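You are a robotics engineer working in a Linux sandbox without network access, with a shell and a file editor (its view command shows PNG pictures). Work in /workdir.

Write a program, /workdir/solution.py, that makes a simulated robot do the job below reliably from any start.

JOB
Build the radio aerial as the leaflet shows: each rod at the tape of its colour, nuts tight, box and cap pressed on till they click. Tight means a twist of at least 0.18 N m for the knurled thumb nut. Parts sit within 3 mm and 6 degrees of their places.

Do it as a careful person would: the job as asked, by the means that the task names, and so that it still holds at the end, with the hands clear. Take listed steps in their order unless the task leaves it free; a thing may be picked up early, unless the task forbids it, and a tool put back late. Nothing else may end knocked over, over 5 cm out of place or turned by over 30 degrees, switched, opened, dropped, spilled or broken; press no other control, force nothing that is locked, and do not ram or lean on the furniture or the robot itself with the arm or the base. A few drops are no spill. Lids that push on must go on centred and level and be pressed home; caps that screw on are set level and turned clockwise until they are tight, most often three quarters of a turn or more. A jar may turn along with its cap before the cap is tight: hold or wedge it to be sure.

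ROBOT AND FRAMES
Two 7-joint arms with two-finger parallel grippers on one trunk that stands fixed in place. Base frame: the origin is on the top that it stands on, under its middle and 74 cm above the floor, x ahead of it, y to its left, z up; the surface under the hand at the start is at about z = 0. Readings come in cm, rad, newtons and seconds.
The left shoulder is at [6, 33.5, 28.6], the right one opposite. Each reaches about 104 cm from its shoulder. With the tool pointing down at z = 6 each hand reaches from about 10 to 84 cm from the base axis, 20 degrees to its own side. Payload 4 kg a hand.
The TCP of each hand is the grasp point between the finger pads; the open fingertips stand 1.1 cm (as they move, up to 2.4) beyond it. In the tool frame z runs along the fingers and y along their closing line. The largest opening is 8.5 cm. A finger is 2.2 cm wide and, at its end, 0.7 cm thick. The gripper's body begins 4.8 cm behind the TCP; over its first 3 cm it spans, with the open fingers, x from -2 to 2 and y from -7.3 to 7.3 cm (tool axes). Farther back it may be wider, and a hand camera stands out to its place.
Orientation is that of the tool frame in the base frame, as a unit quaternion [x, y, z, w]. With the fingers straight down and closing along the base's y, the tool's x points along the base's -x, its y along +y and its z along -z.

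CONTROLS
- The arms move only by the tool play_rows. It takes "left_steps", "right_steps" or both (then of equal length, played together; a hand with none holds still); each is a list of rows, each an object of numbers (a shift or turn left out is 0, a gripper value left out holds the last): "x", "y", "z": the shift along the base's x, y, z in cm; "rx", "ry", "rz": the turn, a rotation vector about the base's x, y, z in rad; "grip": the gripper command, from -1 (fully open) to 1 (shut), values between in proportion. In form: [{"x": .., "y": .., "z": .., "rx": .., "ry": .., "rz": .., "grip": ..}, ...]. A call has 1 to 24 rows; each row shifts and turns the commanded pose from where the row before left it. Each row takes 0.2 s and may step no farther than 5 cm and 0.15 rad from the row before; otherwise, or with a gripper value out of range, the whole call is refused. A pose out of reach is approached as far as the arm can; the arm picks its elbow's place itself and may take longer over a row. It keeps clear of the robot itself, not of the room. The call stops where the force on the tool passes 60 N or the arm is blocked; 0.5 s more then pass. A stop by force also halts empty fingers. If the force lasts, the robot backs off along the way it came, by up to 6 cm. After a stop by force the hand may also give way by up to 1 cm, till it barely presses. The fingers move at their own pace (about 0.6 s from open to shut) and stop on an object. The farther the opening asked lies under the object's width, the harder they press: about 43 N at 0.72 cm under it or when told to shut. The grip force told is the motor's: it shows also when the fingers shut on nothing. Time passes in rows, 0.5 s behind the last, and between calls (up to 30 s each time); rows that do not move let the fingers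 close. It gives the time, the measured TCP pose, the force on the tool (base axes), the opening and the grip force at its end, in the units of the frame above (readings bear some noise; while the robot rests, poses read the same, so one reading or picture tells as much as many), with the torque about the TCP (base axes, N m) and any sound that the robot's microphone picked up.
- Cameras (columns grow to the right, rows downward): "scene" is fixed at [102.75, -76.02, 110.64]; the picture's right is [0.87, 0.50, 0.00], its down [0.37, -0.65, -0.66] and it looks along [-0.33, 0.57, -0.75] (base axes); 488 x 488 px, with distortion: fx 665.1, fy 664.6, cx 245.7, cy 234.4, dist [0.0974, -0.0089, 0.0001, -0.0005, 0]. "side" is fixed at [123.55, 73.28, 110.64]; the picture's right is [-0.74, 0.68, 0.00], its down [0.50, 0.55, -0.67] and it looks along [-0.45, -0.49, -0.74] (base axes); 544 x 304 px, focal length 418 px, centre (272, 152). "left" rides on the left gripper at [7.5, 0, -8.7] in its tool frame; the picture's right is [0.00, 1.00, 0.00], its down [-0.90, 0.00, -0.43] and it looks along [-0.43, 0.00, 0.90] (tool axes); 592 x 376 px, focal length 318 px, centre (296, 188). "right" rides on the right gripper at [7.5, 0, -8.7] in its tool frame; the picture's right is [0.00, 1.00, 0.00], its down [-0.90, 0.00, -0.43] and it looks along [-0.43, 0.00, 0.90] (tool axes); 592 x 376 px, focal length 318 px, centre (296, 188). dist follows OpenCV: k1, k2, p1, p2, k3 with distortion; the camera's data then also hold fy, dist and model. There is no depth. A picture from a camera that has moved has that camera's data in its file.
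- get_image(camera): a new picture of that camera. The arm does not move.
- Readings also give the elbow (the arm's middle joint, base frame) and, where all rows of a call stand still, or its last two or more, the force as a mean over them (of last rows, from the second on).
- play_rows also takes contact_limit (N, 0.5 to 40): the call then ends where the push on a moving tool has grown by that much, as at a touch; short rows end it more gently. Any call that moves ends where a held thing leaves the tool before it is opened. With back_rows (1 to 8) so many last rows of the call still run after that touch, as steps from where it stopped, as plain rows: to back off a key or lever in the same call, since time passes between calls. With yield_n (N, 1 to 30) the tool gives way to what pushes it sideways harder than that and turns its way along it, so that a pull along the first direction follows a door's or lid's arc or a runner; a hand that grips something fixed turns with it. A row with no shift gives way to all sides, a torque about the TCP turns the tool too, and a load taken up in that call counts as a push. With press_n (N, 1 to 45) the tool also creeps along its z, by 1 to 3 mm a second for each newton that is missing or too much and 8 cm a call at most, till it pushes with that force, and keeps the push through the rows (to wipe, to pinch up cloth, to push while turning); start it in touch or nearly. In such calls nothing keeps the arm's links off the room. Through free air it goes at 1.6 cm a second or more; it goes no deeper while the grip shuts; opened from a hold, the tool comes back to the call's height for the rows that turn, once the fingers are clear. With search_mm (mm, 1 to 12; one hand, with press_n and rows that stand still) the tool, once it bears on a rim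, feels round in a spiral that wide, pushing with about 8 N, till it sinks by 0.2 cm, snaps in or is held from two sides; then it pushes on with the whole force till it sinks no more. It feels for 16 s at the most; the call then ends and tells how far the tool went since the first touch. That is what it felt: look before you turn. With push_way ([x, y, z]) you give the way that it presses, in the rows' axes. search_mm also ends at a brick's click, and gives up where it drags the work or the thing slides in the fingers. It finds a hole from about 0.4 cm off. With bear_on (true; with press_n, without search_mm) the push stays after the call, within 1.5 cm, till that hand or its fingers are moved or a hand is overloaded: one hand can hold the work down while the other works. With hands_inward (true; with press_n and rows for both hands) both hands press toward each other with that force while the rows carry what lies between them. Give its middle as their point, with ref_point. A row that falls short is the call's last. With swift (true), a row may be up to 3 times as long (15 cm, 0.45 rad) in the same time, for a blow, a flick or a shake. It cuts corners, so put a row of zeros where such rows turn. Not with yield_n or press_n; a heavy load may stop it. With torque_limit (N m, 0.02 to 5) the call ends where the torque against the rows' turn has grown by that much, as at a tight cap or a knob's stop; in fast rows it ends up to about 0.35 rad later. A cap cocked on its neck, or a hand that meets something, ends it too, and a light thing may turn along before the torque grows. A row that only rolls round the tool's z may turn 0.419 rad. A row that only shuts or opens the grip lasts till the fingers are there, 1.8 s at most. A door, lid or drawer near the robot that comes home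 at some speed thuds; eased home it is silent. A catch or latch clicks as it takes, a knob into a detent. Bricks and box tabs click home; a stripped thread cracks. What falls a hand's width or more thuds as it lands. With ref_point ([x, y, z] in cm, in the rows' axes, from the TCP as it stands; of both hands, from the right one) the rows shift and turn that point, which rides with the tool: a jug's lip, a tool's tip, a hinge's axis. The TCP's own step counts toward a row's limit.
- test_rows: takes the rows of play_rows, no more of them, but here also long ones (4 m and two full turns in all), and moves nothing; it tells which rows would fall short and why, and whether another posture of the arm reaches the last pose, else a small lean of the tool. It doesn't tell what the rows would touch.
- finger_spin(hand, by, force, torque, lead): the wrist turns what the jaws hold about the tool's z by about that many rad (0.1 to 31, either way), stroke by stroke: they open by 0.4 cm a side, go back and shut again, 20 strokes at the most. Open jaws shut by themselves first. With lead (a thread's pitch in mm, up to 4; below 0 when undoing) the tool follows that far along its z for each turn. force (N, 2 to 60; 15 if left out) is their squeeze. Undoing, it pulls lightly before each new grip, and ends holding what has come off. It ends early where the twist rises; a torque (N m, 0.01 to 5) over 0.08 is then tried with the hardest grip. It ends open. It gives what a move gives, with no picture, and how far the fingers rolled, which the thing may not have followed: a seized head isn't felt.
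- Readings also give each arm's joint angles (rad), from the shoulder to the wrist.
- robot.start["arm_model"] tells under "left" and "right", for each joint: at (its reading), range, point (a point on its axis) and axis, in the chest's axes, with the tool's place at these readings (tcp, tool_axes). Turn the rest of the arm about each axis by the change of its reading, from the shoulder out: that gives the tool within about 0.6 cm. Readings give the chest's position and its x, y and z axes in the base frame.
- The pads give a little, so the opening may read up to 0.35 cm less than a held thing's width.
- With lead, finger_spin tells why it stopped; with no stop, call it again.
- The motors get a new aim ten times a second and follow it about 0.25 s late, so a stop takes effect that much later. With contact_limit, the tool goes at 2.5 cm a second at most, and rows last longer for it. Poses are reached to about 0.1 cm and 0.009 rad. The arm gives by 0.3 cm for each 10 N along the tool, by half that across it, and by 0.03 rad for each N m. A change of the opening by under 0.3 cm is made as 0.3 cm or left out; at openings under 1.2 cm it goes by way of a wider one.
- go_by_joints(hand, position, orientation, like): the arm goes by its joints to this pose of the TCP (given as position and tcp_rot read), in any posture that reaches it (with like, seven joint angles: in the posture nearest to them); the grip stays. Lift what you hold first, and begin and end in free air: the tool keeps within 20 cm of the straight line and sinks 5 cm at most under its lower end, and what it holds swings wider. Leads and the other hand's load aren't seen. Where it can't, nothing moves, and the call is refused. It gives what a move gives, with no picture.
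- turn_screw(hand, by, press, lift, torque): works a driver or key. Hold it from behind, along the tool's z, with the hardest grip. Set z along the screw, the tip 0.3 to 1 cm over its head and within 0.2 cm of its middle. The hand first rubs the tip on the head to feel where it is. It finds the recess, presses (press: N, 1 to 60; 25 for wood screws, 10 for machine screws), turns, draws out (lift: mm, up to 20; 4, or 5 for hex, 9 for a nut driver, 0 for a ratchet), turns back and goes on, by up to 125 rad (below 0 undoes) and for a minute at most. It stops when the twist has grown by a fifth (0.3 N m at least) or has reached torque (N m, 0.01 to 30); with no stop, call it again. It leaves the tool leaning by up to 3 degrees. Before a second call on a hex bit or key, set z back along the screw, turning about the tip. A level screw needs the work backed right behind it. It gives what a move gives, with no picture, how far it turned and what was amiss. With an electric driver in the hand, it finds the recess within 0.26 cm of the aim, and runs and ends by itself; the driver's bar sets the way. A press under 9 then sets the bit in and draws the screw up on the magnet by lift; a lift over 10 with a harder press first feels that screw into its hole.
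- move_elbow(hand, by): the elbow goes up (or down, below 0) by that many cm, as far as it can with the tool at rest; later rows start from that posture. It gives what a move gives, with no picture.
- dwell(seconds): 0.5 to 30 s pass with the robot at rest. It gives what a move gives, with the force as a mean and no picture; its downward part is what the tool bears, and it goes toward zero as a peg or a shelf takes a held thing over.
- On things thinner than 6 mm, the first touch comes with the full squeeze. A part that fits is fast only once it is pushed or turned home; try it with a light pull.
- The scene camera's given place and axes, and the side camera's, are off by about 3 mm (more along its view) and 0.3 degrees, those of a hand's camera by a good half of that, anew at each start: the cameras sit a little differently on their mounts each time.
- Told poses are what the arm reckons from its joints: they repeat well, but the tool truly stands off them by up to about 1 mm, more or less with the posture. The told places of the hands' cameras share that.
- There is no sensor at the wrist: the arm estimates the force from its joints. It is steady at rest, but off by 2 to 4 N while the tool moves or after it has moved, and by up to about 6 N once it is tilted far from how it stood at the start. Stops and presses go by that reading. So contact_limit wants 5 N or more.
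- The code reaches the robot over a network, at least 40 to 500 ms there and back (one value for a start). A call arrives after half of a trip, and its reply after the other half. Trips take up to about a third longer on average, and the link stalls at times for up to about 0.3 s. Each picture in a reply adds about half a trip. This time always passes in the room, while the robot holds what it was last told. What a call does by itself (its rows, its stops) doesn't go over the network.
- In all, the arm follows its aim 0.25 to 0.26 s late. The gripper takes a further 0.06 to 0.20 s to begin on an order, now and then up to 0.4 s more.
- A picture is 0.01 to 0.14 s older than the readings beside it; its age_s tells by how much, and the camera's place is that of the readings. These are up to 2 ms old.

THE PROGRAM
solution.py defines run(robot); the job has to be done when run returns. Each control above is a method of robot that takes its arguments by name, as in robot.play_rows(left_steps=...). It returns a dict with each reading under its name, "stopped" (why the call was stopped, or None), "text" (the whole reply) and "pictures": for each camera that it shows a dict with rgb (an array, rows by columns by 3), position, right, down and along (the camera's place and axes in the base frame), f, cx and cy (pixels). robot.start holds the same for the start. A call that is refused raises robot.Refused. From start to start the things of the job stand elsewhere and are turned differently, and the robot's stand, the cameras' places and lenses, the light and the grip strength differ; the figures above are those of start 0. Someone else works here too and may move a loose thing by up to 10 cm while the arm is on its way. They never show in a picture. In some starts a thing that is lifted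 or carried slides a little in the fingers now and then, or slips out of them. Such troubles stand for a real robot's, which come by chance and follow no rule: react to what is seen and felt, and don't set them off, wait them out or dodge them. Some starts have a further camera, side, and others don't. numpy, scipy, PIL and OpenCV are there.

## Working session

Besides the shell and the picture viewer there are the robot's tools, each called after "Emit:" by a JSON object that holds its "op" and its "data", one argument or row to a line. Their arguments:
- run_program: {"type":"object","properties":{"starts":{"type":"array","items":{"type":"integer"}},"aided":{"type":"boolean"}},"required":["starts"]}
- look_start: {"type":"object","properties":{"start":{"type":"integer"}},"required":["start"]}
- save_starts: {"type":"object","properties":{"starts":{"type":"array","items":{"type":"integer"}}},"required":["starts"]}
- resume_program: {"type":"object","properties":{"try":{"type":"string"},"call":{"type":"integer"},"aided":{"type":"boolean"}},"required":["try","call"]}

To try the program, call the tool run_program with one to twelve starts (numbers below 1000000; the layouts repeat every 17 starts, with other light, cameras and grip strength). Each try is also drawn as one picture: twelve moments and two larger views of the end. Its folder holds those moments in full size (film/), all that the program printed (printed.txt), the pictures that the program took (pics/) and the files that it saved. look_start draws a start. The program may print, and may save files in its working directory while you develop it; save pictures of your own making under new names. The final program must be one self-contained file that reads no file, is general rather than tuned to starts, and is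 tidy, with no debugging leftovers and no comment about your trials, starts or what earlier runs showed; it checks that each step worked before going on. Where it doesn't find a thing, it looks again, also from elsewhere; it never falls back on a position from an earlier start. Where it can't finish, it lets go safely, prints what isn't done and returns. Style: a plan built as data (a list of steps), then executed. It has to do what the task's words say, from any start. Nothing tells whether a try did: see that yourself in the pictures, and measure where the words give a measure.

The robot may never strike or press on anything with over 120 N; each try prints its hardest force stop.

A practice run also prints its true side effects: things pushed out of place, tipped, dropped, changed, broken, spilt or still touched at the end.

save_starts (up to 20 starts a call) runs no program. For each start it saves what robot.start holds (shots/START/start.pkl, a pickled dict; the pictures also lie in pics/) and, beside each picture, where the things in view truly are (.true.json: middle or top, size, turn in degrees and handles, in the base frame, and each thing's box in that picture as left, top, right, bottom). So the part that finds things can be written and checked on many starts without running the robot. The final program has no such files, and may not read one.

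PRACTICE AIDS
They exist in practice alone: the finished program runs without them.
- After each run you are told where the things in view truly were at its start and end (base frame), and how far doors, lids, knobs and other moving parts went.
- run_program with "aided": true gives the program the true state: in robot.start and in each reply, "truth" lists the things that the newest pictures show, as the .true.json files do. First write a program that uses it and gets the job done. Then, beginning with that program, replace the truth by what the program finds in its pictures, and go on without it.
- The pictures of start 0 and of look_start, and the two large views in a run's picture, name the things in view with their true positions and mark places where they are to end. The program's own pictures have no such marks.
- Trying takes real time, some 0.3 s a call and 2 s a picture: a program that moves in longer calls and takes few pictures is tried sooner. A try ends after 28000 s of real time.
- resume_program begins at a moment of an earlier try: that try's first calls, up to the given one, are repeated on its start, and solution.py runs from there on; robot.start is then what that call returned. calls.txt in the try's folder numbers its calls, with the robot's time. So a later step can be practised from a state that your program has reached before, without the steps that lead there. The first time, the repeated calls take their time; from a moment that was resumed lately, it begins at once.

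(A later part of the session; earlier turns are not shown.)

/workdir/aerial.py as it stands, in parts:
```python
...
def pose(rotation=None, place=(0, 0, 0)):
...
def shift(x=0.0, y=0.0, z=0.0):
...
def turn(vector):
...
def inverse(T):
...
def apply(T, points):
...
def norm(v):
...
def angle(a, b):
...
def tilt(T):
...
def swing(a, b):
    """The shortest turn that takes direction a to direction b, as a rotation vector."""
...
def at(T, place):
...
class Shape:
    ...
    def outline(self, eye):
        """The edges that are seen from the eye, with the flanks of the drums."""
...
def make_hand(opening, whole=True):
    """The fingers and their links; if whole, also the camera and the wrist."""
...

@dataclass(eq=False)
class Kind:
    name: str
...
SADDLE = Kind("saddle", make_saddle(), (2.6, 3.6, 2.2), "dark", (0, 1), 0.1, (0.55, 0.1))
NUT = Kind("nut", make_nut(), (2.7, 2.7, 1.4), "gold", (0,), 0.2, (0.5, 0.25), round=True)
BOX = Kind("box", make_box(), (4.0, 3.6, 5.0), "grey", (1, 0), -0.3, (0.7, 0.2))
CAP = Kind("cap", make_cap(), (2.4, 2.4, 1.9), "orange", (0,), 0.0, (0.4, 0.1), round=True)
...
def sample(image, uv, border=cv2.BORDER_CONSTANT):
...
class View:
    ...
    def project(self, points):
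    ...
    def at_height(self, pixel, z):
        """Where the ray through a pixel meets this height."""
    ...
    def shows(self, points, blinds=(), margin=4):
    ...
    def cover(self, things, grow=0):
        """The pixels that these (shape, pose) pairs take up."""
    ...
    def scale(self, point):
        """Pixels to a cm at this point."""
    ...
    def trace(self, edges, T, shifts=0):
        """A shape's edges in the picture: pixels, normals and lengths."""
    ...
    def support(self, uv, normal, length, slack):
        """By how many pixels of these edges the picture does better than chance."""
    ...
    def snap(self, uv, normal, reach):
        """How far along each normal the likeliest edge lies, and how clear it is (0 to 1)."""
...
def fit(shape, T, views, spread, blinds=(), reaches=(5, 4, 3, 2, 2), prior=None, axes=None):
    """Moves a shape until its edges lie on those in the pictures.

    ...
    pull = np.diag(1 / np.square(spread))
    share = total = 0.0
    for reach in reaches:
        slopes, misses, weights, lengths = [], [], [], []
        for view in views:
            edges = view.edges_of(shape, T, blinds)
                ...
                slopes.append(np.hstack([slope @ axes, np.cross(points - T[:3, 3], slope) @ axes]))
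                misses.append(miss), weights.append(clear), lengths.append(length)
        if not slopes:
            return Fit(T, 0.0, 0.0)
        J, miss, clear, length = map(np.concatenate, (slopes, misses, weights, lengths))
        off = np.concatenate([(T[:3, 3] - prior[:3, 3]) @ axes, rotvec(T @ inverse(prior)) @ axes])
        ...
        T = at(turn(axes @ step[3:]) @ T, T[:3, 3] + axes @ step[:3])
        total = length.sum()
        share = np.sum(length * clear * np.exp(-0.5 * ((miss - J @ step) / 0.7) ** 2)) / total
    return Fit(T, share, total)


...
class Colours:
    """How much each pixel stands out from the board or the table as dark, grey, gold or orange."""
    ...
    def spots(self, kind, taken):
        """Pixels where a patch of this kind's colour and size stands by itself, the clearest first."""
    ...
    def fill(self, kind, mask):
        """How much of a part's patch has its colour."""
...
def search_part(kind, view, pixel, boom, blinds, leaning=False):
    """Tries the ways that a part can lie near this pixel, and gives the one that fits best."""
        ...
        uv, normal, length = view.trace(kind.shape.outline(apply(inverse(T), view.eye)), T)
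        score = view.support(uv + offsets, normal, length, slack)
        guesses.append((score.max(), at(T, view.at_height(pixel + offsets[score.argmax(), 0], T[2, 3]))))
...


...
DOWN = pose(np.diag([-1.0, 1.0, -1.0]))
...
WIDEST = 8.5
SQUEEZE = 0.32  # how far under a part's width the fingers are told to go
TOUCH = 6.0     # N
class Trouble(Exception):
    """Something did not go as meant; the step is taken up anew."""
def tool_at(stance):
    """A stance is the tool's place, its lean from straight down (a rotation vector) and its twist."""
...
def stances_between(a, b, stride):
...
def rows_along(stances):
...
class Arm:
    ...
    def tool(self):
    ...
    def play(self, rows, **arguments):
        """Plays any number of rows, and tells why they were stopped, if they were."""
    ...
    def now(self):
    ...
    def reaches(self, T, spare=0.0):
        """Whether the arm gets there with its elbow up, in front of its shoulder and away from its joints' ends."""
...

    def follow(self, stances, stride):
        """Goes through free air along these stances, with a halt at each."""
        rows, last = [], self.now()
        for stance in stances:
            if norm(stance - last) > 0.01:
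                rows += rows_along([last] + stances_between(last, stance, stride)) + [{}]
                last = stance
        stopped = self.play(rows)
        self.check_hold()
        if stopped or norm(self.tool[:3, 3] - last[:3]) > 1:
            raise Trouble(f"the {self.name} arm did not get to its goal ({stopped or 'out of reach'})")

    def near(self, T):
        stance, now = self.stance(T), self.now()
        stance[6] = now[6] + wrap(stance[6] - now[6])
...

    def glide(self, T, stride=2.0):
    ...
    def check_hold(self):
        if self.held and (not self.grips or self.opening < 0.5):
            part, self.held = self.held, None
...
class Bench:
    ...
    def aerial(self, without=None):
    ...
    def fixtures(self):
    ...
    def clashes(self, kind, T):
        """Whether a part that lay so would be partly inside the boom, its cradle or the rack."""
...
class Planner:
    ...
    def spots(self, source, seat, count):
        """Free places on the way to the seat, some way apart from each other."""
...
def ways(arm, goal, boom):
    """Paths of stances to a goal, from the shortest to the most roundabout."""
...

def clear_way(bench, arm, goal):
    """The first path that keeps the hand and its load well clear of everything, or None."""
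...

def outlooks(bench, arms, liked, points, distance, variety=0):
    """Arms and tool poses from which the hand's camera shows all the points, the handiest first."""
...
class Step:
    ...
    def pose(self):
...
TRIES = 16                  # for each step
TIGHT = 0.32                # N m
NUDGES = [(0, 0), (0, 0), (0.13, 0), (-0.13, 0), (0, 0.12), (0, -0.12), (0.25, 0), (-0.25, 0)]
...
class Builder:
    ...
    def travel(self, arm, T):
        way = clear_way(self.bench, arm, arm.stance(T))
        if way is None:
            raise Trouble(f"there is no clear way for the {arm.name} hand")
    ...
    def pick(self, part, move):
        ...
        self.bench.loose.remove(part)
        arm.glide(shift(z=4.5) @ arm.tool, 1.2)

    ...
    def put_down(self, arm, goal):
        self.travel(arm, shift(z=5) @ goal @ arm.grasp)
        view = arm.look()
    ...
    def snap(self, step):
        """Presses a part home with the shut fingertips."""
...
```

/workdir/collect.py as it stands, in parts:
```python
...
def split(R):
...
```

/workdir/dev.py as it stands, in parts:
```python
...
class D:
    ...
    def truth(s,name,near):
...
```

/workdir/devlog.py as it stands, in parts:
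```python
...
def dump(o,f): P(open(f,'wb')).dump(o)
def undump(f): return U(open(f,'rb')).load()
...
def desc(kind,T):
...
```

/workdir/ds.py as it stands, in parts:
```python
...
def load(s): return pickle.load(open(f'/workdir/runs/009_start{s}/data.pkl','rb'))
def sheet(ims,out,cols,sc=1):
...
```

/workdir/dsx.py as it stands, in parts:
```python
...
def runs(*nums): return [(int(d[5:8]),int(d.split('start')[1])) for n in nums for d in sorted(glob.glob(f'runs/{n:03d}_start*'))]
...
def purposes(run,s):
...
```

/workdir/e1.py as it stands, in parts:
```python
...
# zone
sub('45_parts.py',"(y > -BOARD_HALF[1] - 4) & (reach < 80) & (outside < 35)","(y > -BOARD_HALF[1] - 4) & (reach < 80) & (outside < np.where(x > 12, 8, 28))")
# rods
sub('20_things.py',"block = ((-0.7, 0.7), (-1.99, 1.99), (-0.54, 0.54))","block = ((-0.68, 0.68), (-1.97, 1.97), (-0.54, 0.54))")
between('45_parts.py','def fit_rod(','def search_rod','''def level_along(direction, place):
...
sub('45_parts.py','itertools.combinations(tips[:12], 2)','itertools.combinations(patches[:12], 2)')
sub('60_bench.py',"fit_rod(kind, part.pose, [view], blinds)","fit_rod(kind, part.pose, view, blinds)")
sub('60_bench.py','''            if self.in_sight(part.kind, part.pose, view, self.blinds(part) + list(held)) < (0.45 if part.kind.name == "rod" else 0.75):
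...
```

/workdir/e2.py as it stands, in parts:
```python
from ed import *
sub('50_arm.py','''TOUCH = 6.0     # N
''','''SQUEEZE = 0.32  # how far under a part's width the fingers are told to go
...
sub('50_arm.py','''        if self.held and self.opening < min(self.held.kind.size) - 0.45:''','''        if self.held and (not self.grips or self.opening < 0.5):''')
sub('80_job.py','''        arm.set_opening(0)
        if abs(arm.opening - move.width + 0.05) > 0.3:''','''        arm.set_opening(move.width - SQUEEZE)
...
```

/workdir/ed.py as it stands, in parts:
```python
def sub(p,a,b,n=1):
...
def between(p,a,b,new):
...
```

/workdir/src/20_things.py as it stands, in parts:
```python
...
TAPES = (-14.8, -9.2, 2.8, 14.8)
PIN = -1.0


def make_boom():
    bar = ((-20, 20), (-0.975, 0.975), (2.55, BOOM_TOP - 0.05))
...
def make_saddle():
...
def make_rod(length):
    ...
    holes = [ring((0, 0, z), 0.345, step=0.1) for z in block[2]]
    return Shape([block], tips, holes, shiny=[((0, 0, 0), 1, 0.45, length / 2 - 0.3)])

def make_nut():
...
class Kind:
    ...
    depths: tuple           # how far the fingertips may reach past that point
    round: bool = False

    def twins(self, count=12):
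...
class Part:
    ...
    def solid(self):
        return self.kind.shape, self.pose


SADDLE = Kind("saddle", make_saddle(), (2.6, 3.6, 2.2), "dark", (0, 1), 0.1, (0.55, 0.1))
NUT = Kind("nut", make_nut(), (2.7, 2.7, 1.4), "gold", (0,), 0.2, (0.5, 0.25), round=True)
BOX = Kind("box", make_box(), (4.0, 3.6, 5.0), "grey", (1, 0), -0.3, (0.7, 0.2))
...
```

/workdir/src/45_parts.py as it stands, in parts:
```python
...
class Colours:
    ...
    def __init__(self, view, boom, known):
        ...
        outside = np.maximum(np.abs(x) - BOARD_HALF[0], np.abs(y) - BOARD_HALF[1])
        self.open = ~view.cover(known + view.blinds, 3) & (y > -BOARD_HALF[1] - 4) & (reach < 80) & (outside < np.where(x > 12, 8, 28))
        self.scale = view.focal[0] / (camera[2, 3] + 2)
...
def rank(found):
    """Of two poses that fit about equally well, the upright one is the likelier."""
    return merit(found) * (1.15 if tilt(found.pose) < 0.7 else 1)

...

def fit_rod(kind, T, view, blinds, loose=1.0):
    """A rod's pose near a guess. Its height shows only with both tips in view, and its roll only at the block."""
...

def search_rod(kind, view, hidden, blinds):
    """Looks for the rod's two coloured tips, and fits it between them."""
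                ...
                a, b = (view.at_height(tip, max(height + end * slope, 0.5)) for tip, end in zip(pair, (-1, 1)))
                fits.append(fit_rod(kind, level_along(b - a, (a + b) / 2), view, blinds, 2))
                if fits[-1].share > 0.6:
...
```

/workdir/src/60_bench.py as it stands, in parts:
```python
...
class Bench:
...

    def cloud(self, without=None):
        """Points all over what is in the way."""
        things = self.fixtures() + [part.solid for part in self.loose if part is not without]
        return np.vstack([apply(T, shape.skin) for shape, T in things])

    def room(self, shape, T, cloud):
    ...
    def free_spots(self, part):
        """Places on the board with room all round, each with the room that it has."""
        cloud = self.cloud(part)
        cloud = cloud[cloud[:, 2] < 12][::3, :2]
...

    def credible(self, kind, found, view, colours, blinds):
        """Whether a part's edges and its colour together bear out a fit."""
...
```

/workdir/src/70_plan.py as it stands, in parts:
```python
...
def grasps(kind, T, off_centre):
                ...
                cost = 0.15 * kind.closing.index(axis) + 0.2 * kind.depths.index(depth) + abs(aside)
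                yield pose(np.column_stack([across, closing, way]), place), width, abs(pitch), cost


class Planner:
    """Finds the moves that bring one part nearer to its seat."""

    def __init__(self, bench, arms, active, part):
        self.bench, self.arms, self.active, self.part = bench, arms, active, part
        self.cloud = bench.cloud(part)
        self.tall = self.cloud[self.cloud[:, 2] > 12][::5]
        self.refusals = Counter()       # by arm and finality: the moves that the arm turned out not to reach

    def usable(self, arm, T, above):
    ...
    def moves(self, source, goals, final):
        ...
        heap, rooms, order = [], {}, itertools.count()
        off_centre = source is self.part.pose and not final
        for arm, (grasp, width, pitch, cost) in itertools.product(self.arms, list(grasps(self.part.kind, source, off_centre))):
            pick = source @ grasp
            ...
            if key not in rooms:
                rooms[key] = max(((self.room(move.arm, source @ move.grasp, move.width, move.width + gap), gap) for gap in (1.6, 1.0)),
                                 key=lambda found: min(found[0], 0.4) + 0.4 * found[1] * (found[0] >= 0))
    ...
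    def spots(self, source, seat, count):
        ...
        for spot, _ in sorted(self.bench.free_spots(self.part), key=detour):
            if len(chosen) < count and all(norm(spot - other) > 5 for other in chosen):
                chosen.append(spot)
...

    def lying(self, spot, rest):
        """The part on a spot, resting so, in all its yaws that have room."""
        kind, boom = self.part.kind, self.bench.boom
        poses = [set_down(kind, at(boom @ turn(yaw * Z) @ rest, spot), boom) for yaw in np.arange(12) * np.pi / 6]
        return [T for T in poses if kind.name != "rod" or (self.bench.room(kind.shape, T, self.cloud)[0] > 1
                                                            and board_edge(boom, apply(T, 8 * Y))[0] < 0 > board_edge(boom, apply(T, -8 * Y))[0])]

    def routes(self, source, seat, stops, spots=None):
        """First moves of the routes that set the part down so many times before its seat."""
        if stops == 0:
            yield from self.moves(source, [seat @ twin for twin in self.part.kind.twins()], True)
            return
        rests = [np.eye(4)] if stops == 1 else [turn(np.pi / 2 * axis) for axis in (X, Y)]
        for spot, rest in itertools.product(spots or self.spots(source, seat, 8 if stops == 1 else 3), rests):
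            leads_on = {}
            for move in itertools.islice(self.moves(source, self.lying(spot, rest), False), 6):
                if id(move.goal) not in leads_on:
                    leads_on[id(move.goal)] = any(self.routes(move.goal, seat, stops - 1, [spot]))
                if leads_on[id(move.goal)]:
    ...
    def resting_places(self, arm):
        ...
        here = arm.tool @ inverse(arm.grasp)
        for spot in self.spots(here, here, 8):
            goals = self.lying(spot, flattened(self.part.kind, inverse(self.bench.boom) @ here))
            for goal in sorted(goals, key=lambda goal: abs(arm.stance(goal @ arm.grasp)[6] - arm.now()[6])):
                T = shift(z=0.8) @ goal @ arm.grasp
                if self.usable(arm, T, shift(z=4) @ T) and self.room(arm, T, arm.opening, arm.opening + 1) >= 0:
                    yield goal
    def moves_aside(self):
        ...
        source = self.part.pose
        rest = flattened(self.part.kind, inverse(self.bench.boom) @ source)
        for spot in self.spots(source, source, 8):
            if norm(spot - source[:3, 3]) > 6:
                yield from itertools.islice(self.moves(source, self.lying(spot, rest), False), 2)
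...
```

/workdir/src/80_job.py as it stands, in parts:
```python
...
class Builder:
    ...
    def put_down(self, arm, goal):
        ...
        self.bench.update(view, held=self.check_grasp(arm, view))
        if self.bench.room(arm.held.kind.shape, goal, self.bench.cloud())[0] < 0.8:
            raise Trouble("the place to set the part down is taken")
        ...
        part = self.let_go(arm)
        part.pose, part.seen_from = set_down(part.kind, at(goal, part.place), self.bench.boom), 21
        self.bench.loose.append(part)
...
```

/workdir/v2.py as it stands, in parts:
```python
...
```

View /tmp/a.png

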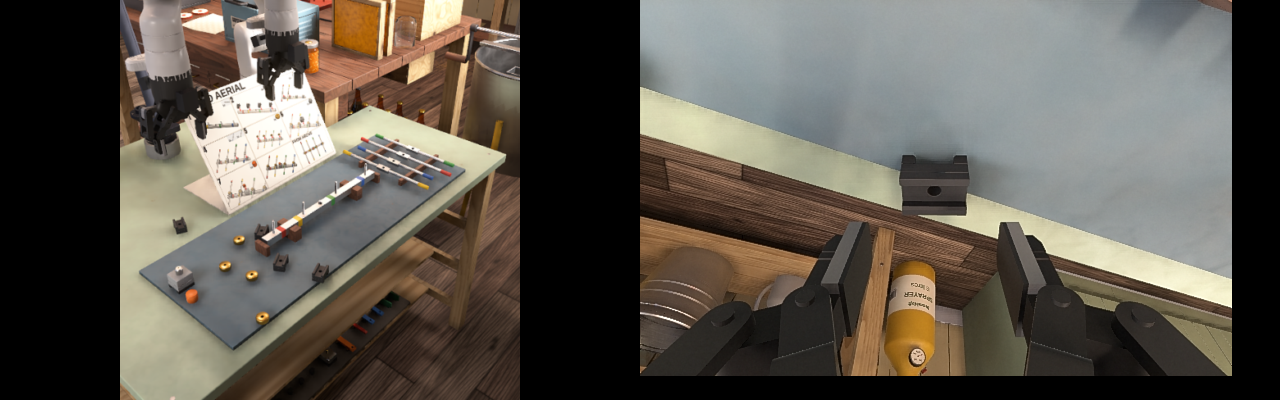

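```bash
cd /workdir && cp aerial.py aerial_014.py && cat > e3.py <<'EOF'
from ed import *
sub('50_arm.py','SQUEEZE = 0.32 ','SQUEEZE = 0.4  ')
sub('50_arm.py','self.opening < 0.5):','self.opening < 0.3):')
# halts only at corners
between('50_arm.py','    def follow(','    def near(','''    def follow(self, stances, stride):
        """Goes through free air along these stances, with a halt at each sharp corner."""
        rows, last, heading = [], self.now(), None
        for stance in stances:
            if norm(stance - last) > 0.01:
                corner = heading is not None and angle(heading, stance - last) > 0.9
                rows += [{}] * corner + rows_along([last] + stances_between(last, stance, stride))
                last, heading = stance, stance - last
        stopped = self.play(rows and rows + [{}])
        self.check_hold()
        if stopped or norm(self.tool[:3, 3] - last[:3]) > 1:
            raise Trouble(f"the {self.name} arm did not get to its goal ({stopped or 'out of reach'})")

''')
between('70_plan.py','def clear_way(','def outlooks','''def low_way(start, goal, boom, is_clear):
    """A path for a load: in from the board's far edge, and no higher than the things below call for."""
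    x, y, _ = apply(inverse(boom), start[:3])
    corners = [start] + [np.array([*apply(boom, (x, -8, 0))[:2], *start[2:]])] * (y < -10) + [goal]
    path = np.array([start] + [stance for a, b in zip(corners, corners[1:]) for stance in stances_between(a, b, 2.0)])
    for stance in path[1:-1]:
        stance[2] = next((z for z in np.arange(4, 22, 0.6) if is_clear(np.array([*stance[:2], z, *stance[3:]]))), 22)
    apart = np.abs(np.subtract.outer(np.arange(len(path)), np.arange(len(path))))
    path[:, 2] = np.max(path[:, 2] - 2.0 * np.maximum(apart - 1, 0), axis=1)
    return list(path) + [goal]


def clear_way(bench, arm, goal, low=False):
    """The first path that keeps the hand and its load well clear of everything, or None."""
    cloud, hand = bench.cloud(), make_hand(arm.opening)

    def room(stance):
        T = tool_at(stance)
        rooms = [bench.room(hand, T, cloud)]
        if arm.held:
            rooms.append(bench.room(arm.held.kind.shape, T @ inverse(arm.grasp), cloud))
        return np.min(rooms, axis=0)

    start = arm.now()
    ends = [(stance, room(stance)) for stance in (start, goal)]

    def is_clear(stance):
        need = np.array([1.5, 2.5 if low else 5.5])
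        for end, there in ends:
            need = np.minimum(need, there - 0.2 + 0.5 * max(norm(stance[:2] - end[:2]) - 2.5, 0))
        return (arm.reaches(tool_at(stance), -0.8) or norm(stance[:2] - start[:2]) < 5) and (room(stance) >= need).all()

    for way in itertools.chain([low_way(start, goal, bench.boom, is_clear)] if low else [], ways(arm, goal, bench.boom)):
        if all(is_clear(stance) for a, b in zip([start] + way, way) for stance in stances_between(a, b, 1.5)):
            return way
    return None


''')
sub('80_job.py','''        way = clear_way(self.bench, arm, arm.stance(T))
        if way is None:''','''        way = clear_way(self.bench, arm, arm.stance(T), low=arm.held is not None)
        if way is None:''')
sub('80_job.py','arm.glide(shift(z=4.5) @ arm.tool, 1.2)','arm.glide(shift(z=CARRY) @ arm.tool, 1.2)')
sub('80_job.py','self.travel(arm, shift(z=5) @ goal @ arm.grasp)','self.travel(arm, shift(z=CARRY) @ goal @ arm.grasp)')
sub('80_job.py','TIGHT = 0.32 ','CARRY = 2.8                 # how high a part is lifted to be carried\nTIGHT = 0.32 ')
# coincident edges count once
sub('30_fit.py','''@dataclass
class Fit:''','''def counted_once(uv, normal, length):
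    """The lengths of edges in a picture, shared out where several lie on top of each other."""
    uv, normal = uv.astype(np.float32), normal.astype(np.float32)
    across, along = (np.subtract(np.sum(uv * way, 1)[:, None], way @ uv.T) for way in (normal, normal[:, ::-1] * np.float32([1, -1])))
    width = max(float(length.max()), 3)
    near = np.exp(-0.5 * np.minimum(np.square(along / width) + np.square(across / 1.5), 40)) * np.square(np.square(normal @ normal.T))
    return length / np.maximum(near @ length / (2.5 * width), 1)


@dataclass
class Fit:''')
sub('30_fit.py','''    share = total = 0.0
    for reach in reaches:
        slopes, misses, weights, lengths = [], [], [], []
''','''    for reach in reaches:
        slopes, misses, weights, traces = [], [], [], []
''')
sub('30_fit.py','weights.append(clear), lengths.append(length)','weights.append(clear), traces.append((uv, normal, length))')
sub('30_fit.py','(slopes, misses, weights, lengths))','(slopes, misses, weights, [trace[2] for trace in traces]))')
sub('30_fit.py','''        total = length.sum()
        share = np.sum(length * clear * np.exp(-0.5 * ((miss - J @ step) / 0.7) ** 2)) / total
    return Fit(T, share, total)''','''    length = np.concatenate([counted_once(*trace) for trace in traces])
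    return Fit(T, np.average(clear * np.exp(-0.5 * ((miss - J @ step) / 0.7) ** 2), weights=length), length.sum())''')
sub('45_parts.py','score = view.support(uv + offsets, normal, length, slack)','score = view.support(uv + offsets, normal, counted_once(uv, normal, length), slack)')
EOF
python3 e3.py && python3 build.py && cat > ev1.py <<'EOF'
"""Candidates at all colour spots, with features and truth."""
from dsx import *
from multiprocessing import Pool
def feats(bench,kind,f,view,col,free):
    T=f.pose; out=kind.shape.outline(apply(inverse(T),view.eye)); uv,nrm,ln=view.trace(out,T); ln=counted_once(uv,nrm,ln)
    ok=view.shows(apply(T,out[:,:3]),bench.aerial())&(sample(free.astype(np.float32),uv)[:,0]>0.5 if 0 else sample(free.astype(np.float32),uv[:,None])[:,0]>0.5)
    miss,clear=view.snap(uv,nrm,2); good=clear*np.exp(-0.5*(miss/0.7)**2)
    own=np.sum((good*ln)[ok])/max(ln[ok].sum(),1); m=view.cover([(kind.shape,T)])
    return dict(share=f.share,own=own,shown=ln[ok].sum()/ln.sum(),cm=ln[ok].sum()/view.scale(T[:3,3]),fill=col.fill(kind,m),clash=bench.clashes(kind,T),
                dark=float(col.raw_dark[m&col.open].mean()) if (m&col.open).any() and hasattr(col,'raw_dark') else 0)
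def one(a):
    run,s,n,p=a; b,arm,view=state(run,s,n); bench=b.bench
    if n<=22:
        bb,_,_=state(run,s,[k for k in looks(run,s) if k>22][0]); bench=bb.bench
    rods=[q.solid for q in bench.loose if q.kind.name=='rod']
    col=Colours(view,bench.boom,bench.fixtures()); free=~view.cover(bench.aerial()+view.blinds,2); rows=[]
    for kind in (BOX,CAP,NUT,SADDLE):
        for sc,pixel in col.spots(kind,view.cover(rods,2))[:7]:
            f=search_part(kind,view,np.array(pixel),bench.boom,bench.aerial())
            c=[t for t in G.truth if any(k in t['name'] for k in('saddle','nut','box','cap'))]
            t=min(c,key=lambda t:norm(t['centre']-f.pose[:3,3])) if c else None
            e=norm(t['centre']-f.pose[:3,3]) if t else 99
            rows.append(dict(run=run,s=s,n=n,p=p,kind=kind.name,spot=float(sc),T=f.pose,err=e,on=t['name'].split()[-1] if e<2.6 else None,id=tuple(t['centre']) if t else None,ttilt=t and t['tilt'],tilt=np.degrees(tilt(f.pose)),d=norm(view.eye-f.pose[:3,3]),**feats(bench,kind,f,view,col,free)))
    return rows
if __name__=='__main__':
    jobs=[]
    for run,s in runs(13,14):
        P=purposes(run,s); k=0
        for n,(p,l) in P.items():
            if 8<=n<=22 and p=='survey' and state(run,s,n)[2].eye[2]<60 and undump(f'runs/{run:03d}_start{s}/st/{n:04d}_look.pkl')['pic'][0] in('left','right'): jobs.append((run,s,n,p))
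            elif p in('inspect','pick') and not re.search('(red|yellow|green|blue) \[',l):
                k+=1
                if k%3==s%3: jobs.append((run,s,n,p))
    print(len(jobs))
    with Pool(2) as pool: rows=sum(pool.map(one,jobs,4),[])
    pickle.dump(rows,open('ev1.pkl','wb')); print(len(rows))
EOF
OMP_NUM_THREADS=1 OPENBLAS_NUM_THREADS=1 timeout 570 python3 ev1.py 2>&1 | tail -5
```

```text
/workdir/ev1.py:31: SyntaxWarning: invalid escape sequence '\['
  elif p in('inspect','pick') and not re.search('(red|yellow|green|blue) \[',l):
208
1713
```

```bash
cd /workdir && cat > ev1s.py <<'EOF'
import pickle,numpy as np,collections
np.set_printoptions(precision=2,suppress=True,linewidth=200)
R=pickle.load(open('ev1.pkl','rb'))
for kind in('saddle','nut','box','cap'):
    for far in(1,0):
        r=[x for x in R if x['kind']==kind and (x['d']>29)==far and x['shown']>0.55 and not x['clash']]
        groups={'true':[x for x in r if x['on']==kind and x['err']<1.0],'other':[x for x in r if x['on'] not in(kind,None)],'none':[x for x in r if x['on'] is None]}
        print(kind,'far' if far else 'near')
        for g,v in groups.items():
            if v:
                q=[1,5,20,50] if g=='true' else [50,80,95,100]
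                print(f'   {g:5s} {len(v):3d}',*[f'{k} {np.percentile([x[k] for x in v],q)}' for k in('own','fill')],'sum',np.percentile([x['own']+0.7*x['fill'] for x in v],q), ('badtilt %d'%sum(abs(x['tilt']-x['ttilt'])>20 for x in v)) if g=='true' else dict(collections.Counter(x['on'] for x in v)) if g=='other' else '')
print('true but rejected by shown/clash',collections.Counter((x['kind'],x['shown']<=0.55,x['clash']) for x in R if x['on']==x['kind'] and x['err']<1 and (x['shown']<=0.55 or x['clash'])))
EOF
python3 ev1s.py
```

```text
saddle far
   true  178 own [0.5  0.65 0.72 0.78] fill [0.59 0.68 0.77 0.82] sum [1.06 1.18 1.27 1.35] badtilt 1
   other  78 own [0.43 0.53 0.59 0.66] fill [0.49 0.66 0.72 0.79] sum [0.81 0.96 1.05 1.14] {'box': 52, 'nut': 26}
   none   18 own [0.35 0.41 0.46 0.47] fill [0.39 0.47 0.62 0.7 ] sum [0.63 0.72 0.76 0.85] 
saddle near
   true   84 own [0.48 0.59 0.64 0.7 ] fill [0.61 0.64 0.83 0.89] sum [0.91 1.15 1.27 1.32] badtilt 1
   other  88 own [0.37 0.49 0.58 0.68] fill [0.54 0.65 0.7  0.78] sum [0.75 0.93 1.03 1.22] {'nut': 18, 'box': 65, 'cap': 5}
   none    5 own [0.3  0.32 0.35 0.36] fill [0.35 0.47 0.52 0.53] sum [0.52 0.58 0.66 0.68] 
nut far
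   true  189 own [0.67 0.74 0.79 0.84] fill [0.52 0.55 0.63 0.7 ] sum [1.05 1.16 1.25 1.33] badtilt 3
   other   2 own [0.63 0.64 0.65 0.65] fill [0.37 0.4  0.41 0.41] sum [0.89 0.9  0.9  0.9 ] {'cap': 2}
nut near
   true  127 own [0.5  0.59 0.67 0.74] fill [0.53 0.61 0.7  0.77] sum [1.02 1.08 1.16 1.28] badtilt 6
   other   3 own [0.38 0.47 0.51 0.52] fill [0.34 0.34 0.34 0.34] sum [0.62 0.69 0.72 0.73] {'cap': 3}
box far
   true   41 own [0.43 0.43 0.61 0.72] fill [0.34 0.44 0.5  0.6 ] sum [0.73 0.83 0.99 1.14] badtilt 3
   other 157 own [0.38 0.44 0.51 0.64] fill [0.26 0.29 0.34 0.4 ] sum [0.56 0.64 0.71 0.9 ] {'saddle': 132, 'nut': 23, 'cap': 2}
   none   21 own [0.36 0.4  0.47 0.55] fill [0.31 0.39 0.4  0.45] sum [0.58 0.65 0.7  0.82] 
box near
   true   32 own [0.58 0.63 0.67 0.74] fill [0.44 0.45 0.52 0.68] sum [0.95 1.03 1.1  1.16] badtilt 0
   other  74 own [0.28 0.33 0.37 0.46] fill [0.25 0.29 0.3  0.32] sum [0.47 0.51 0.57 0.68] {'saddle': 62, 'nut': 9, 'cap': 3}
   none    1 own [0.15 0.15 0.15 0.15] fill [0.09 0.09 0.09 0.09] sum [0.21 0.21 0.21 0.21] 
cap far
   true   38 own [0.7  0.72 0.82 0.89] fill [0.55 0.64 0.88 0.93] sum [1.08 1.24 1.44 1.54] badtilt 2
   other 119 own [0.67 0.74 0.82 0.88] fill [0.29 0.37 0.46 0.51] sum [0.88 1.   1.1  1.16] {'nut': 119}
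   none    1 own [0.37 0.37 0.37 0.37] fill [0.42 0.42 0.42 0.42] sum [0.66 0.66 0.66 0.66] 
cap near
   true   40 own [0.64 0.68 0.81 0.86] fill [0.6  0.69 0.92 0.95] sum [1.23 1.28 1.43 1.54] badtilt 0
   other  80 own [0.63 0.74 0.8  0.84] fill [0.3  0.39 0.43 0.48] sum [0.85 0.98 1.06 1.12] {'nut': 80}
true but rejected by shown/clash Counter({('nut', np.True_, False): 44, ('saddle', np.True_, False): 26, ('box', np.True_, False): 18, ('cap', np.True_, False): 12})
```

```bash
cd /workdir && cat > e4.py <<'EOF'
from ed import *
# ---- kinds
sub('20_things.py','PIN = -1.0\n','PIN = -1.0\nNOTCHES, NOTCH_HEIGHT = (25.4, 30.2, 35.0, 39.8), 2.57      # of the rod rack\nTUBE = 0.9\n')
sub('20_things.py','shiny=[((0, 0, 0), 1, 0.45, length / 2 - 0.3)]','shiny=[((0, 0, 0), 1, TUBE / 2, length / 2 - 0.3)]')
sub('20_things.py','''    round: bool = False
''','''    proof: tuple            # the least that a picture must bear out: of its edges, of its colour, and of both
    count: int = 1
    round: bool = False
''')
between('20_things.py','SADDLE = Kind(',None,'''SADDLE = Kind("saddle", make_saddle(), (2.6, 3.6, 2.2), "dark", (0, 1), 0.1, (0.55, 0.1), (0.45, 0.4, 0.92), count=4)
NUT = Kind("nut", make_nut(), (2.7, 2.7, 1.4), "gold", (0,), 0.2, (0.5, 0.25), (0.47, 0.38, 0.95), count=4, round=True)
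BOX = Kind("box", make_box(), (4.0, 3.6, 5.0), "grey", (1, 0), -0.3, (0.7, 0.2), (0.48, 0.25, 0.88))
CAP = Kind("cap", make_cap(), (2.4, 2.4, 1.9), "orange", (0,), 0.0, (0.4, 0.1), (0.55, 0.5, 1.05), round=True)
RODS = {colour: Kind("rod", make_rod(length), (1.4, length, 1.1), colour, (0,), 0.0, (0.15, -0.05), (0.42, 0, 0))
        for colour, length in (("red", 31.4), ("yellow", 29.4), ("green", 27.4), ("blue", 26.0))}
''')
# ---- colours
sub('45_parts.py','''        self.open = ~view.cover(known + view.blinds, 3) & (y >''','''        self.free = ~view.cover(known + view.blinds, 2)
        self.open = self.free & (y >''')
sub('45_parts.py','return merit(found) * (1.15 if tilt(found.pose) < 0.7 else 1)','return merit(found) * (1.15 if tilt(found.pose) < 0.7 else 1 if tilt(found.pose) < 2.4 else 0.85)')
# ---- rods
between('45_parts.py','def fit_rod(','def search_rod','''def in_notch(T, boom):
    """A rod's pose sunk into the rack's notch that it lies along, or None if there is none."""
    local = inverse(boom) @ T
    if abs(local[1, 1]) > 0.997 and np.abs(local[0, 3] - NOTCHES).min() < 0.5 and norm(local[1:3, 3] - (0, NOTCH_HEIGHT)) < 1.2:
        return at(turn(swing(T[:3, 1], T[:3, 1] * (1, 1, 0))) @ T, (*T[:2, 3], NOTCH_HEIGHT))
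    return None


def fit_rod(kind, T, view, boom, blinds, loose=1.0):
    """A rod's pose near a guess. Its height shows only with both tips in view, and its roll only at the block."""
    spread = loose * np.array((0.5, 0.5, 0.3, 0.02, 0.2, 0.03))
    racked = in_notch(T, boom)
    if racked is not None or not view.shows(tips(kind, T)).all():
        T, spread[2:4] = T if racked is None else racked, (0.003, 0.0005)
    fits = [fit(kind.shape, T @ turn(roll * Y), [view], spread, blinds, axes=level_along(T[:3, 1], T[:3, 3]))
            for roll in (0, -0.3, 0.3, -0.7, 0.7, -1.1, 1.1, np.pi / 2)]
    found = max(fits, key=merit)
    return found if found.pose[2, 2] > 0 else Fit(found.pose @ turn(np.pi * Y), found.share, found.length)


''')
sub('45_parts.py','def search_rod(kind, view, hidden, blinds):','def search_rod(kind, view, hidden, boom, blinds):')
sub('45_parts.py','(a + b) / 2), view, blinds, 2))','(a + b) / 2), view, boom, blinds, 2))')
between('60_bench.py','    def credible(',None,'''    def credible(self, kind, found, view, colours, blinds, familiar=False):
        """Whether a part's own edges and its colour bear out a fit. For a familiar part, clear edges will do."""
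        least_share, least_fill, least_sum = kind.proof
        if kind.name == "rod":
            return found.share > least_share + 0.12 * (not familiar) and found.length > 8 * view.scale(found.pose[:3, 3])
        outline = kind.shape.outline(apply(inverse(found.pose), view.eye))
        uv, normal, length = view.trace(outline, found.pose)
        length = counted_once(uv, normal, length)
        own = view.shows(apply(found.pose, outline[:, :3]), blinds) & (sample(colours.free.astype(np.uint8), uv[:, None])[:, 0] > 0)
        if length[own].sum() < (0.35 if familiar else 0.55) * length.sum():
            return False
        miss, clear = view.snap(uv[own], normal[own], 2)
        share = np.average(clear * np.exp(-0.5 * (miss / 0.7) ** 2), weights=length[own])
        fill = colours.fill(kind, view.cover([(kind.shape, found.pose)]))
        return (share > least_share and fill > least_fill and share + 0.7 * fill > least_sum) or (familiar and share > least_share + 0.05)

    def refit(self, part, view, colours, thorough):
        """A known part's pose in a new picture, or None if it isn't there."""
        kind, blinds = part.kind, self.blinds(part)
        if kind.name == "rod":
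            found = fit_rod(kind, part.pose, view, self.boom, blinds)
        else:
            starts = [part.pose] + (around(part.pose, 0.3, 0.15) if thorough else [])
            found = max((fit_part(kind, T, [view], self.boom, blinds, (5, 4, 3, 2)) for T in starts), key=merit)
            if thorough and (part.seen_from > CLOSE or found.share < 0.5):
                for leaning in (False, True):
                    other = search_part(kind, view, view.project(part.place), self.boom, blinds, leaning)
                    found = max(other, found, key=rank)
                    if found.share > 0.6:
                        break
        familiar = part.seen_from <= CLOSE and norm(found.pose[:3, 3] - part.place) < 0.6
        return found if self.credible(kind, found, view, colours, blinds, familiar) else None

    def update(self, view, target=None, held=()):
        """Checks the known parts against a picture, and takes in those that are new in it."""
        colours = Colours(view, self.boom, self.fixtures() + list(held))
        for part in list(self.loose):
            distance = norm(part.place - view.eye)
            shown = self.in_sight(part.kind, part.pose, view, self.blinds(part) + list(held))
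            if part is not target and shown < (0.9 if part.kind.name == "rod" else 0.75):
                continue
            close = target is not None and norm(part.place - target.place) < 8 and part.seen_from > CLOSE
            found = self.refit(part, view, colours, part is target or close)
            if found is None:
                if distance < 1.5 * part.seen_from or part is target:
                    self.loose.remove(part)
            elif part is target or distance < 1.2 * part.seen_from:
                part.pose = found.pose
                part.seen_from = distance if part is target or close or distance > CLOSE else part.seen_from
        for kind in RODS.values():
            if all(known.kind is not kind for known in self.loose + list(self.mounted)) and not held:
                hidden = view.cover([self.fixtures()[0]] + self.fixtures()[-3:] + view.blinds, 2)
                found = search_rod(kind, view, hidden, self.boom, self.aerial())
                if found and found.share > 0.55:
                    self.add(kind, found.pose, view)
        for kind in (BOX, NUT, CAP, SADDLE):
            if sum(step.kind is kind for step in self.mounted) < kind.count:
                self.discover(kind, view, colours)

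    def discover(self, kind, view, colours):
        """Looks for new parts of a kind. A saddle has no colour of its own, so what was taken for one may prove to be another part."""
        def known():
            return [part for part in self.loose if kind is SADDLE or part.kind is not SADDLE]

        for _, pixel in colours.spots(kind, view.cover([part.solid for part in known()], 2))[:6]:
            if all(part.distance_to(view.at_height(pixel, 2)) > 0.3 for part in known()):
                found = search_part(kind, view, np.array(pixel), self.boom, self.aerial())
                if self.credible(kind, found, view, colours, self.aerial()) and all(part.distance_to(found.pose[:3, 3]) > 0.3 for part in known()):
                    self.add(kind, found.pose, view)

    def add(self, kind, T, view):
        part = Part(kind, T, max(norm(T[:3, 3] - view.eye), CLOSE + 1))
        self.loose = [other for other in self.loose if other.kind is not SADDLE or part.distance_to(other.place) > 0.6] + [part]
''')
sub('20_things.py','''        return self.kind.shape, self.pose
''','''        return self.kind.shape, self.pose

    def distance_to(self, point):
        return self.kind.shape.distance(apply(inverse(self.pose), [point]))[0]
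''')
sub('60_bench.py','''    def cloud(self, without=None):
        """Points all over what is in the way."""
        things = self.fixtures() + [part.solid for part in self.loose if part is not without]
        return np.vstack([apply(T, shape.skin) for shape, T in things])
''','''    def cloud(self, without=None, fixed=True):
        """Points all over what is in the way."""
        things = self.fixtures() * fixed + [part.solid for part in self.loose if part is not without]
        return np.vstack([np.zeros((0, 3))] + [apply(T, shape.skin) for shape, T in things])
''')
sub('60_bench.py','''        """Places on the board with room all round, each with the room that it has."""
''','''        """Places on the board with room all round, or for a rod the empty notches, each with the room that it has."""
        if part.kind.name == "rod":
            cloud = self.cloud(part, fixed=False)
            poses = [self.boom @ shift(x, 0, NOTCH_HEIGHT) for x in NOTCHES]
            return [(T[:3, 3], room) for T in poses if (room := self.room(part.kind.shape, T, cloud)[0]) > 1]
''')
# ---- planner
sub('70_plan.py','''                yield pose(np.column_stack([across, closing, way]), place), width, abs(pitch), cost
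''','''                yield pose(np.column_stack([across, closing, way]), place), width, abs(pitch), cost


def tube_grasps(T):
    """The ways to hold a rod beside its block, from any side, so as to shift or roll it."""
    for roll, pitch in itertools.product(np.arange(24) * np.pi / 12, (0, -0.35, 0.35)):
        for side in (-1, 1):
            grasp = turn(roll * Y) @ turn(side * np.pi / 2 * Z) @ turn(pitch * Y) @ DOWN
            if (T @ grasp)[2, 2] < -0.6:
                for along, depth in itertools.product((-3.8, 3.8, -9, 9), (0.3, 0.1)):
                    yield at(grasp, along * Y + (depth - fingertip(TUBE)) * grasp[:3, 2]), TUBE, abs(pitch), 1 + 0.1 * abs(along) - depth
''')
sub('70_plan.py','''        off_centre = source is self.part.pose and not final
        for arm, (grasp, width, pitch, cost) in itertools.product(self.arms, list(grasps(self.part.kind, source, off_centre))):''','''        holds = list(grasps(self.part.kind, source, off_centre=source is self.part.pose and not final))
        if self.part.kind.name == "rod" and not final:
            holds += tube_grasps(source)
        for arm, (grasp, width, pitch, cost) in itertools.product(self.arms, holds):''')
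sub('70_plan.py','for gap in (1.6, 1.0)),','for gap in (1.6, 1.0, 0.7)),')
sub('70_plan.py','all(norm(spot - other) > 5 for other in chosen)','all(norm(spot - other) > 4.5 for other in chosen)')
between('70_plan.py','    def lying(','    def routes(','''    def lying(self, spot, rest):
        """The part on a spot, resting so, in all the ways that it can be turned there."""
        kind, boom = self.part.kind, self.bench.boom
        if kind.name == "rod":
            return [at(boom @ rest @ twin, spot) for twin in kind.twins()]
        return [set_down(kind, at(boom @ turn(yaw * Z) @ rest, spot), boom) for yaw in np.arange(12) * np.pi / 6]

    def rests(self, stops):
        """The ways to set the part down, if so many stops are left before its seat."""
        if self.part.kind.name == "rod":
            return [turn(roll * Y) for roll in ((0, 0.4, -0.4) if stops == 1 else (0.9, -0.9, np.pi / 2))]
        return [np.eye(4)] if stops == 1 else [turn(np.pi / 2 * axis) for axis in (X, Y)]

    def as_it_lies(self, T):
        """The ways to set the part down that are most like this pose."""
        return self.rests(1) + self.rests(2) if self.part.kind.name == "rod" else [flattened(self.part.kind, inverse(self.bench.boom) @ T)]

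''')
sub('70_plan.py','''        rests = [np.eye(4)] if stops == 1 else [turn(np.pi / 2 * axis) for axis in (X, Y)]
        for spot, rest in itertools.product(spots or self.spots(source, seat, 8 if stops == 1 else 3), rests):''','''        for spot, rest in itertools.product(spots or self.spots(source, seat, 8 if stops == 1 else 3), self.rests(stops)):''')
sub('70_plan.py','''        for spot in self.spots(here, here, 8):
            goals = self.lying(spot, flattened(self.part.kind, inverse(self.bench.boom) @ here))
            for goal in sorted(goals, key''','''        for spot, rest in itertools.product(self.spots(here, here, 8), self.as_it_lies(here)):
            for goal in sorted(self.lying(spot, rest), key''')
sub('70_plan.py','''if self.usable(arm, T, shift(z=4) @ T) and self.room''','''if T[2, 2] < -0.45 and self.usable(arm, T, shift(z=4) @ T) and self.room''')
sub('70_plan.py','''        rest = flattened(self.part.kind, inverse(self.bench.boom) @ source)
        for spot in self.spots(source, source, 8):
            if norm(spot - source[:3, 3]) > 6:''','''        for spot, rest in itertools.product(self.spots(source, source, 8), self.as_it_lies(source)[:1]):
            if norm(spot - source[:3, 3]) > 4.5:''')
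sub('80_job.py','goal, self.bench.cloud())[0] < 0.8:','goal, self.bench.cloud(fixed=False))[0] < 0.8:')
sub('80_job.py','set_down(part.kind, at(goal, part.place), self.bench.boom), 21','at(goal, (*part.place[:2], goal[2, 3])), 21')
EOF
python3 e4.py && python3 build.py && cat > v4.py <<'EOF'
from dsx import *
b,arm,view=state(14,21,252); step=b.plan[6]
part=[p for p in b.bench.loose if p.kind is step.kind][0]; b.bench.update(view,part); print(desc(part.kind,part.pose))
t=time.time(); pl=Planner(b.bench,b.arms,b.active,part); seat=shift(z=step.short)@b.bench.boom@step.pose
for m in itertools.islice(pl.first_moves(seat),3):
    print(m.arm.name,m.final,m.width,m.opening,m.grasp[:3,3],'lean %.0f/%.0f'%(np.degrees(tilt(part.pose@m.grasp@DOWN)),np.degrees(tilt(m.goal@m.grasp@DOWN))),desc(part.kind,m.goal)[:50],round(time.time()-t,1))
print(time.time()-t)
EOF
python3 v4.py; OMP_NUM_THREADS=1 python3 v2.py | cut -c1-110
```

```text
green [57.873 39.665  3.435] yaw -91 tilt 41  (err [-0.027 -0.035  0.235] true yaw -90.0 tilt 135)
left False 0.9 2.5 [-1.661 -3.8    1.661] lean 5/45 green [58.107 33.275  2.58 ] yaw -90 tilt 0  (err  0.9
left False 0.9 2.5 [-1.52 -3.8   1.52] lean 5/45 green [58.107 33.275  2.58 ] yaw -90 tilt 0  (err  1.0
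left False 0.9 2.5 [-1.661  3.8    1.661] lean 5/45 green [58.107 33.275  2.58 ] yaw -90 tilt 0  (err  1.0
1.0056684017181396
0 9 red [58.079 42.953  2.57 ] yaw 90 tilt 15  (err [ 0.079 -0.047 -0.03 ] true yaw 90.0 tilt 15)
0 9 yellow [58.073 33.345  2.57 ] yaw 90 tilt 10  (err [ 0.073 -0.055 -0.03 ] true yaw 90.0 tilt 15)
0 9 blue [58.053 38.051  2.57 ] yaw 90 tilt 4  (err [ 0.053 -0.149 -0.03 ] true yaw 90.0 tilt 15)
0 13
1 9 red [78.494 17.526  2.57 ] yaw 45 tilt 12  (err [-0.006 -0.174 -0.03 ] true yaw 45.0 tilt 15)
1 9 yellow [71.651 10.759  2.57 ] yaw 45 tilt 11  (err [-0.049 -0.141 -0.03 ] true yaw 45.0 tilt 15)
1 9 green [81.873 20.909  2.57 ] yaw 45 tilt 13  (err [-0.027 -0.191 -0.03 ] true yaw 45.0 tilt 15)
1 9 blue [75.012 14.046  2.57 ] yaw 45 tilt 0  (err [-0.088 -0.254 -0.03 ] true yaw 45.0 tilt 15)
1 14
3 9 red [48.053 37.939  2.57 ] yaw 90 tilt 9  (err [ 0.053 -0.061 -0.03 ] true yaw 90.0 tilt 15)
3 9 yellow [48.05  28.325  2.57 ] yaw 90 tilt 8  (err [ 0.05  -0.075 -0.03 ] true yaw 90.0 tilt 15)
3 9 green [48.053 42.698  2.57 ] yaw 90 tilt 5  (err [ 0.053 -0.102 -0.03 ] true yaw 90.0 tilt 15)
3 9 blue [48.043 33.136  2.57 ] yaw 90 tilt 8  (err [ 0.043 -0.064 -0.03 ] true yaw 90.0 tilt 15)
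3 14
10 9 red [57.882 43.014  2.57 ] yaw -90 tilt 17  (err [-0.118  0.014 -0.03 ] true yaw 90.0 tilt 15)
10 9 yellow [57.905 33.403  2.57 ] yaw 90 tilt 10  (err [-0.095  0.003 -0.03 ] true yaw 90.0 tilt 15)
10 9 green [57.889 47.818  2.57 ] yaw 90 tilt 15  (err [-0.111  0.018 -0.03 ] true yaw 90.0 tilt 15)
10 9 blue [57.885 38.1    2.57 ] yaw -89 tilt 0  (err [-0.115 -0.1   -0.03 ] true yaw 90.0 tilt 15)
10 14
```

```bash
cd /workdir && cat > v1.py <<'EOF'
from dsx import *
b,arm,view=state(14,21,252); step=b.plan[6]
part=[p for p in b.bench.loose if p.kind is step.kind][0]; b.bench.update(view,part)
ims=[overlay(view,[(part.kind.shape,part.pose,[])],sc=3.2,half=(230,45),centre=view.project(part.place))]
b,arm,view=state(13,0,9); ims.append(view.rgb.astype(np.uint8))
sheet(ims,'/tmp/a.png',1)
EOF
python3 v1.py; ./mk "resume='/workdir/runs/014_start21/st/'+[f for f in sorted(os.listdir('/workdir/runs/014_start21/st')) if 'step' in f][-1],upto=8"; ls runs/014_start21/st | grep step | tail -2
```

```text
0206_step.pkl
0232_step.pkl
```

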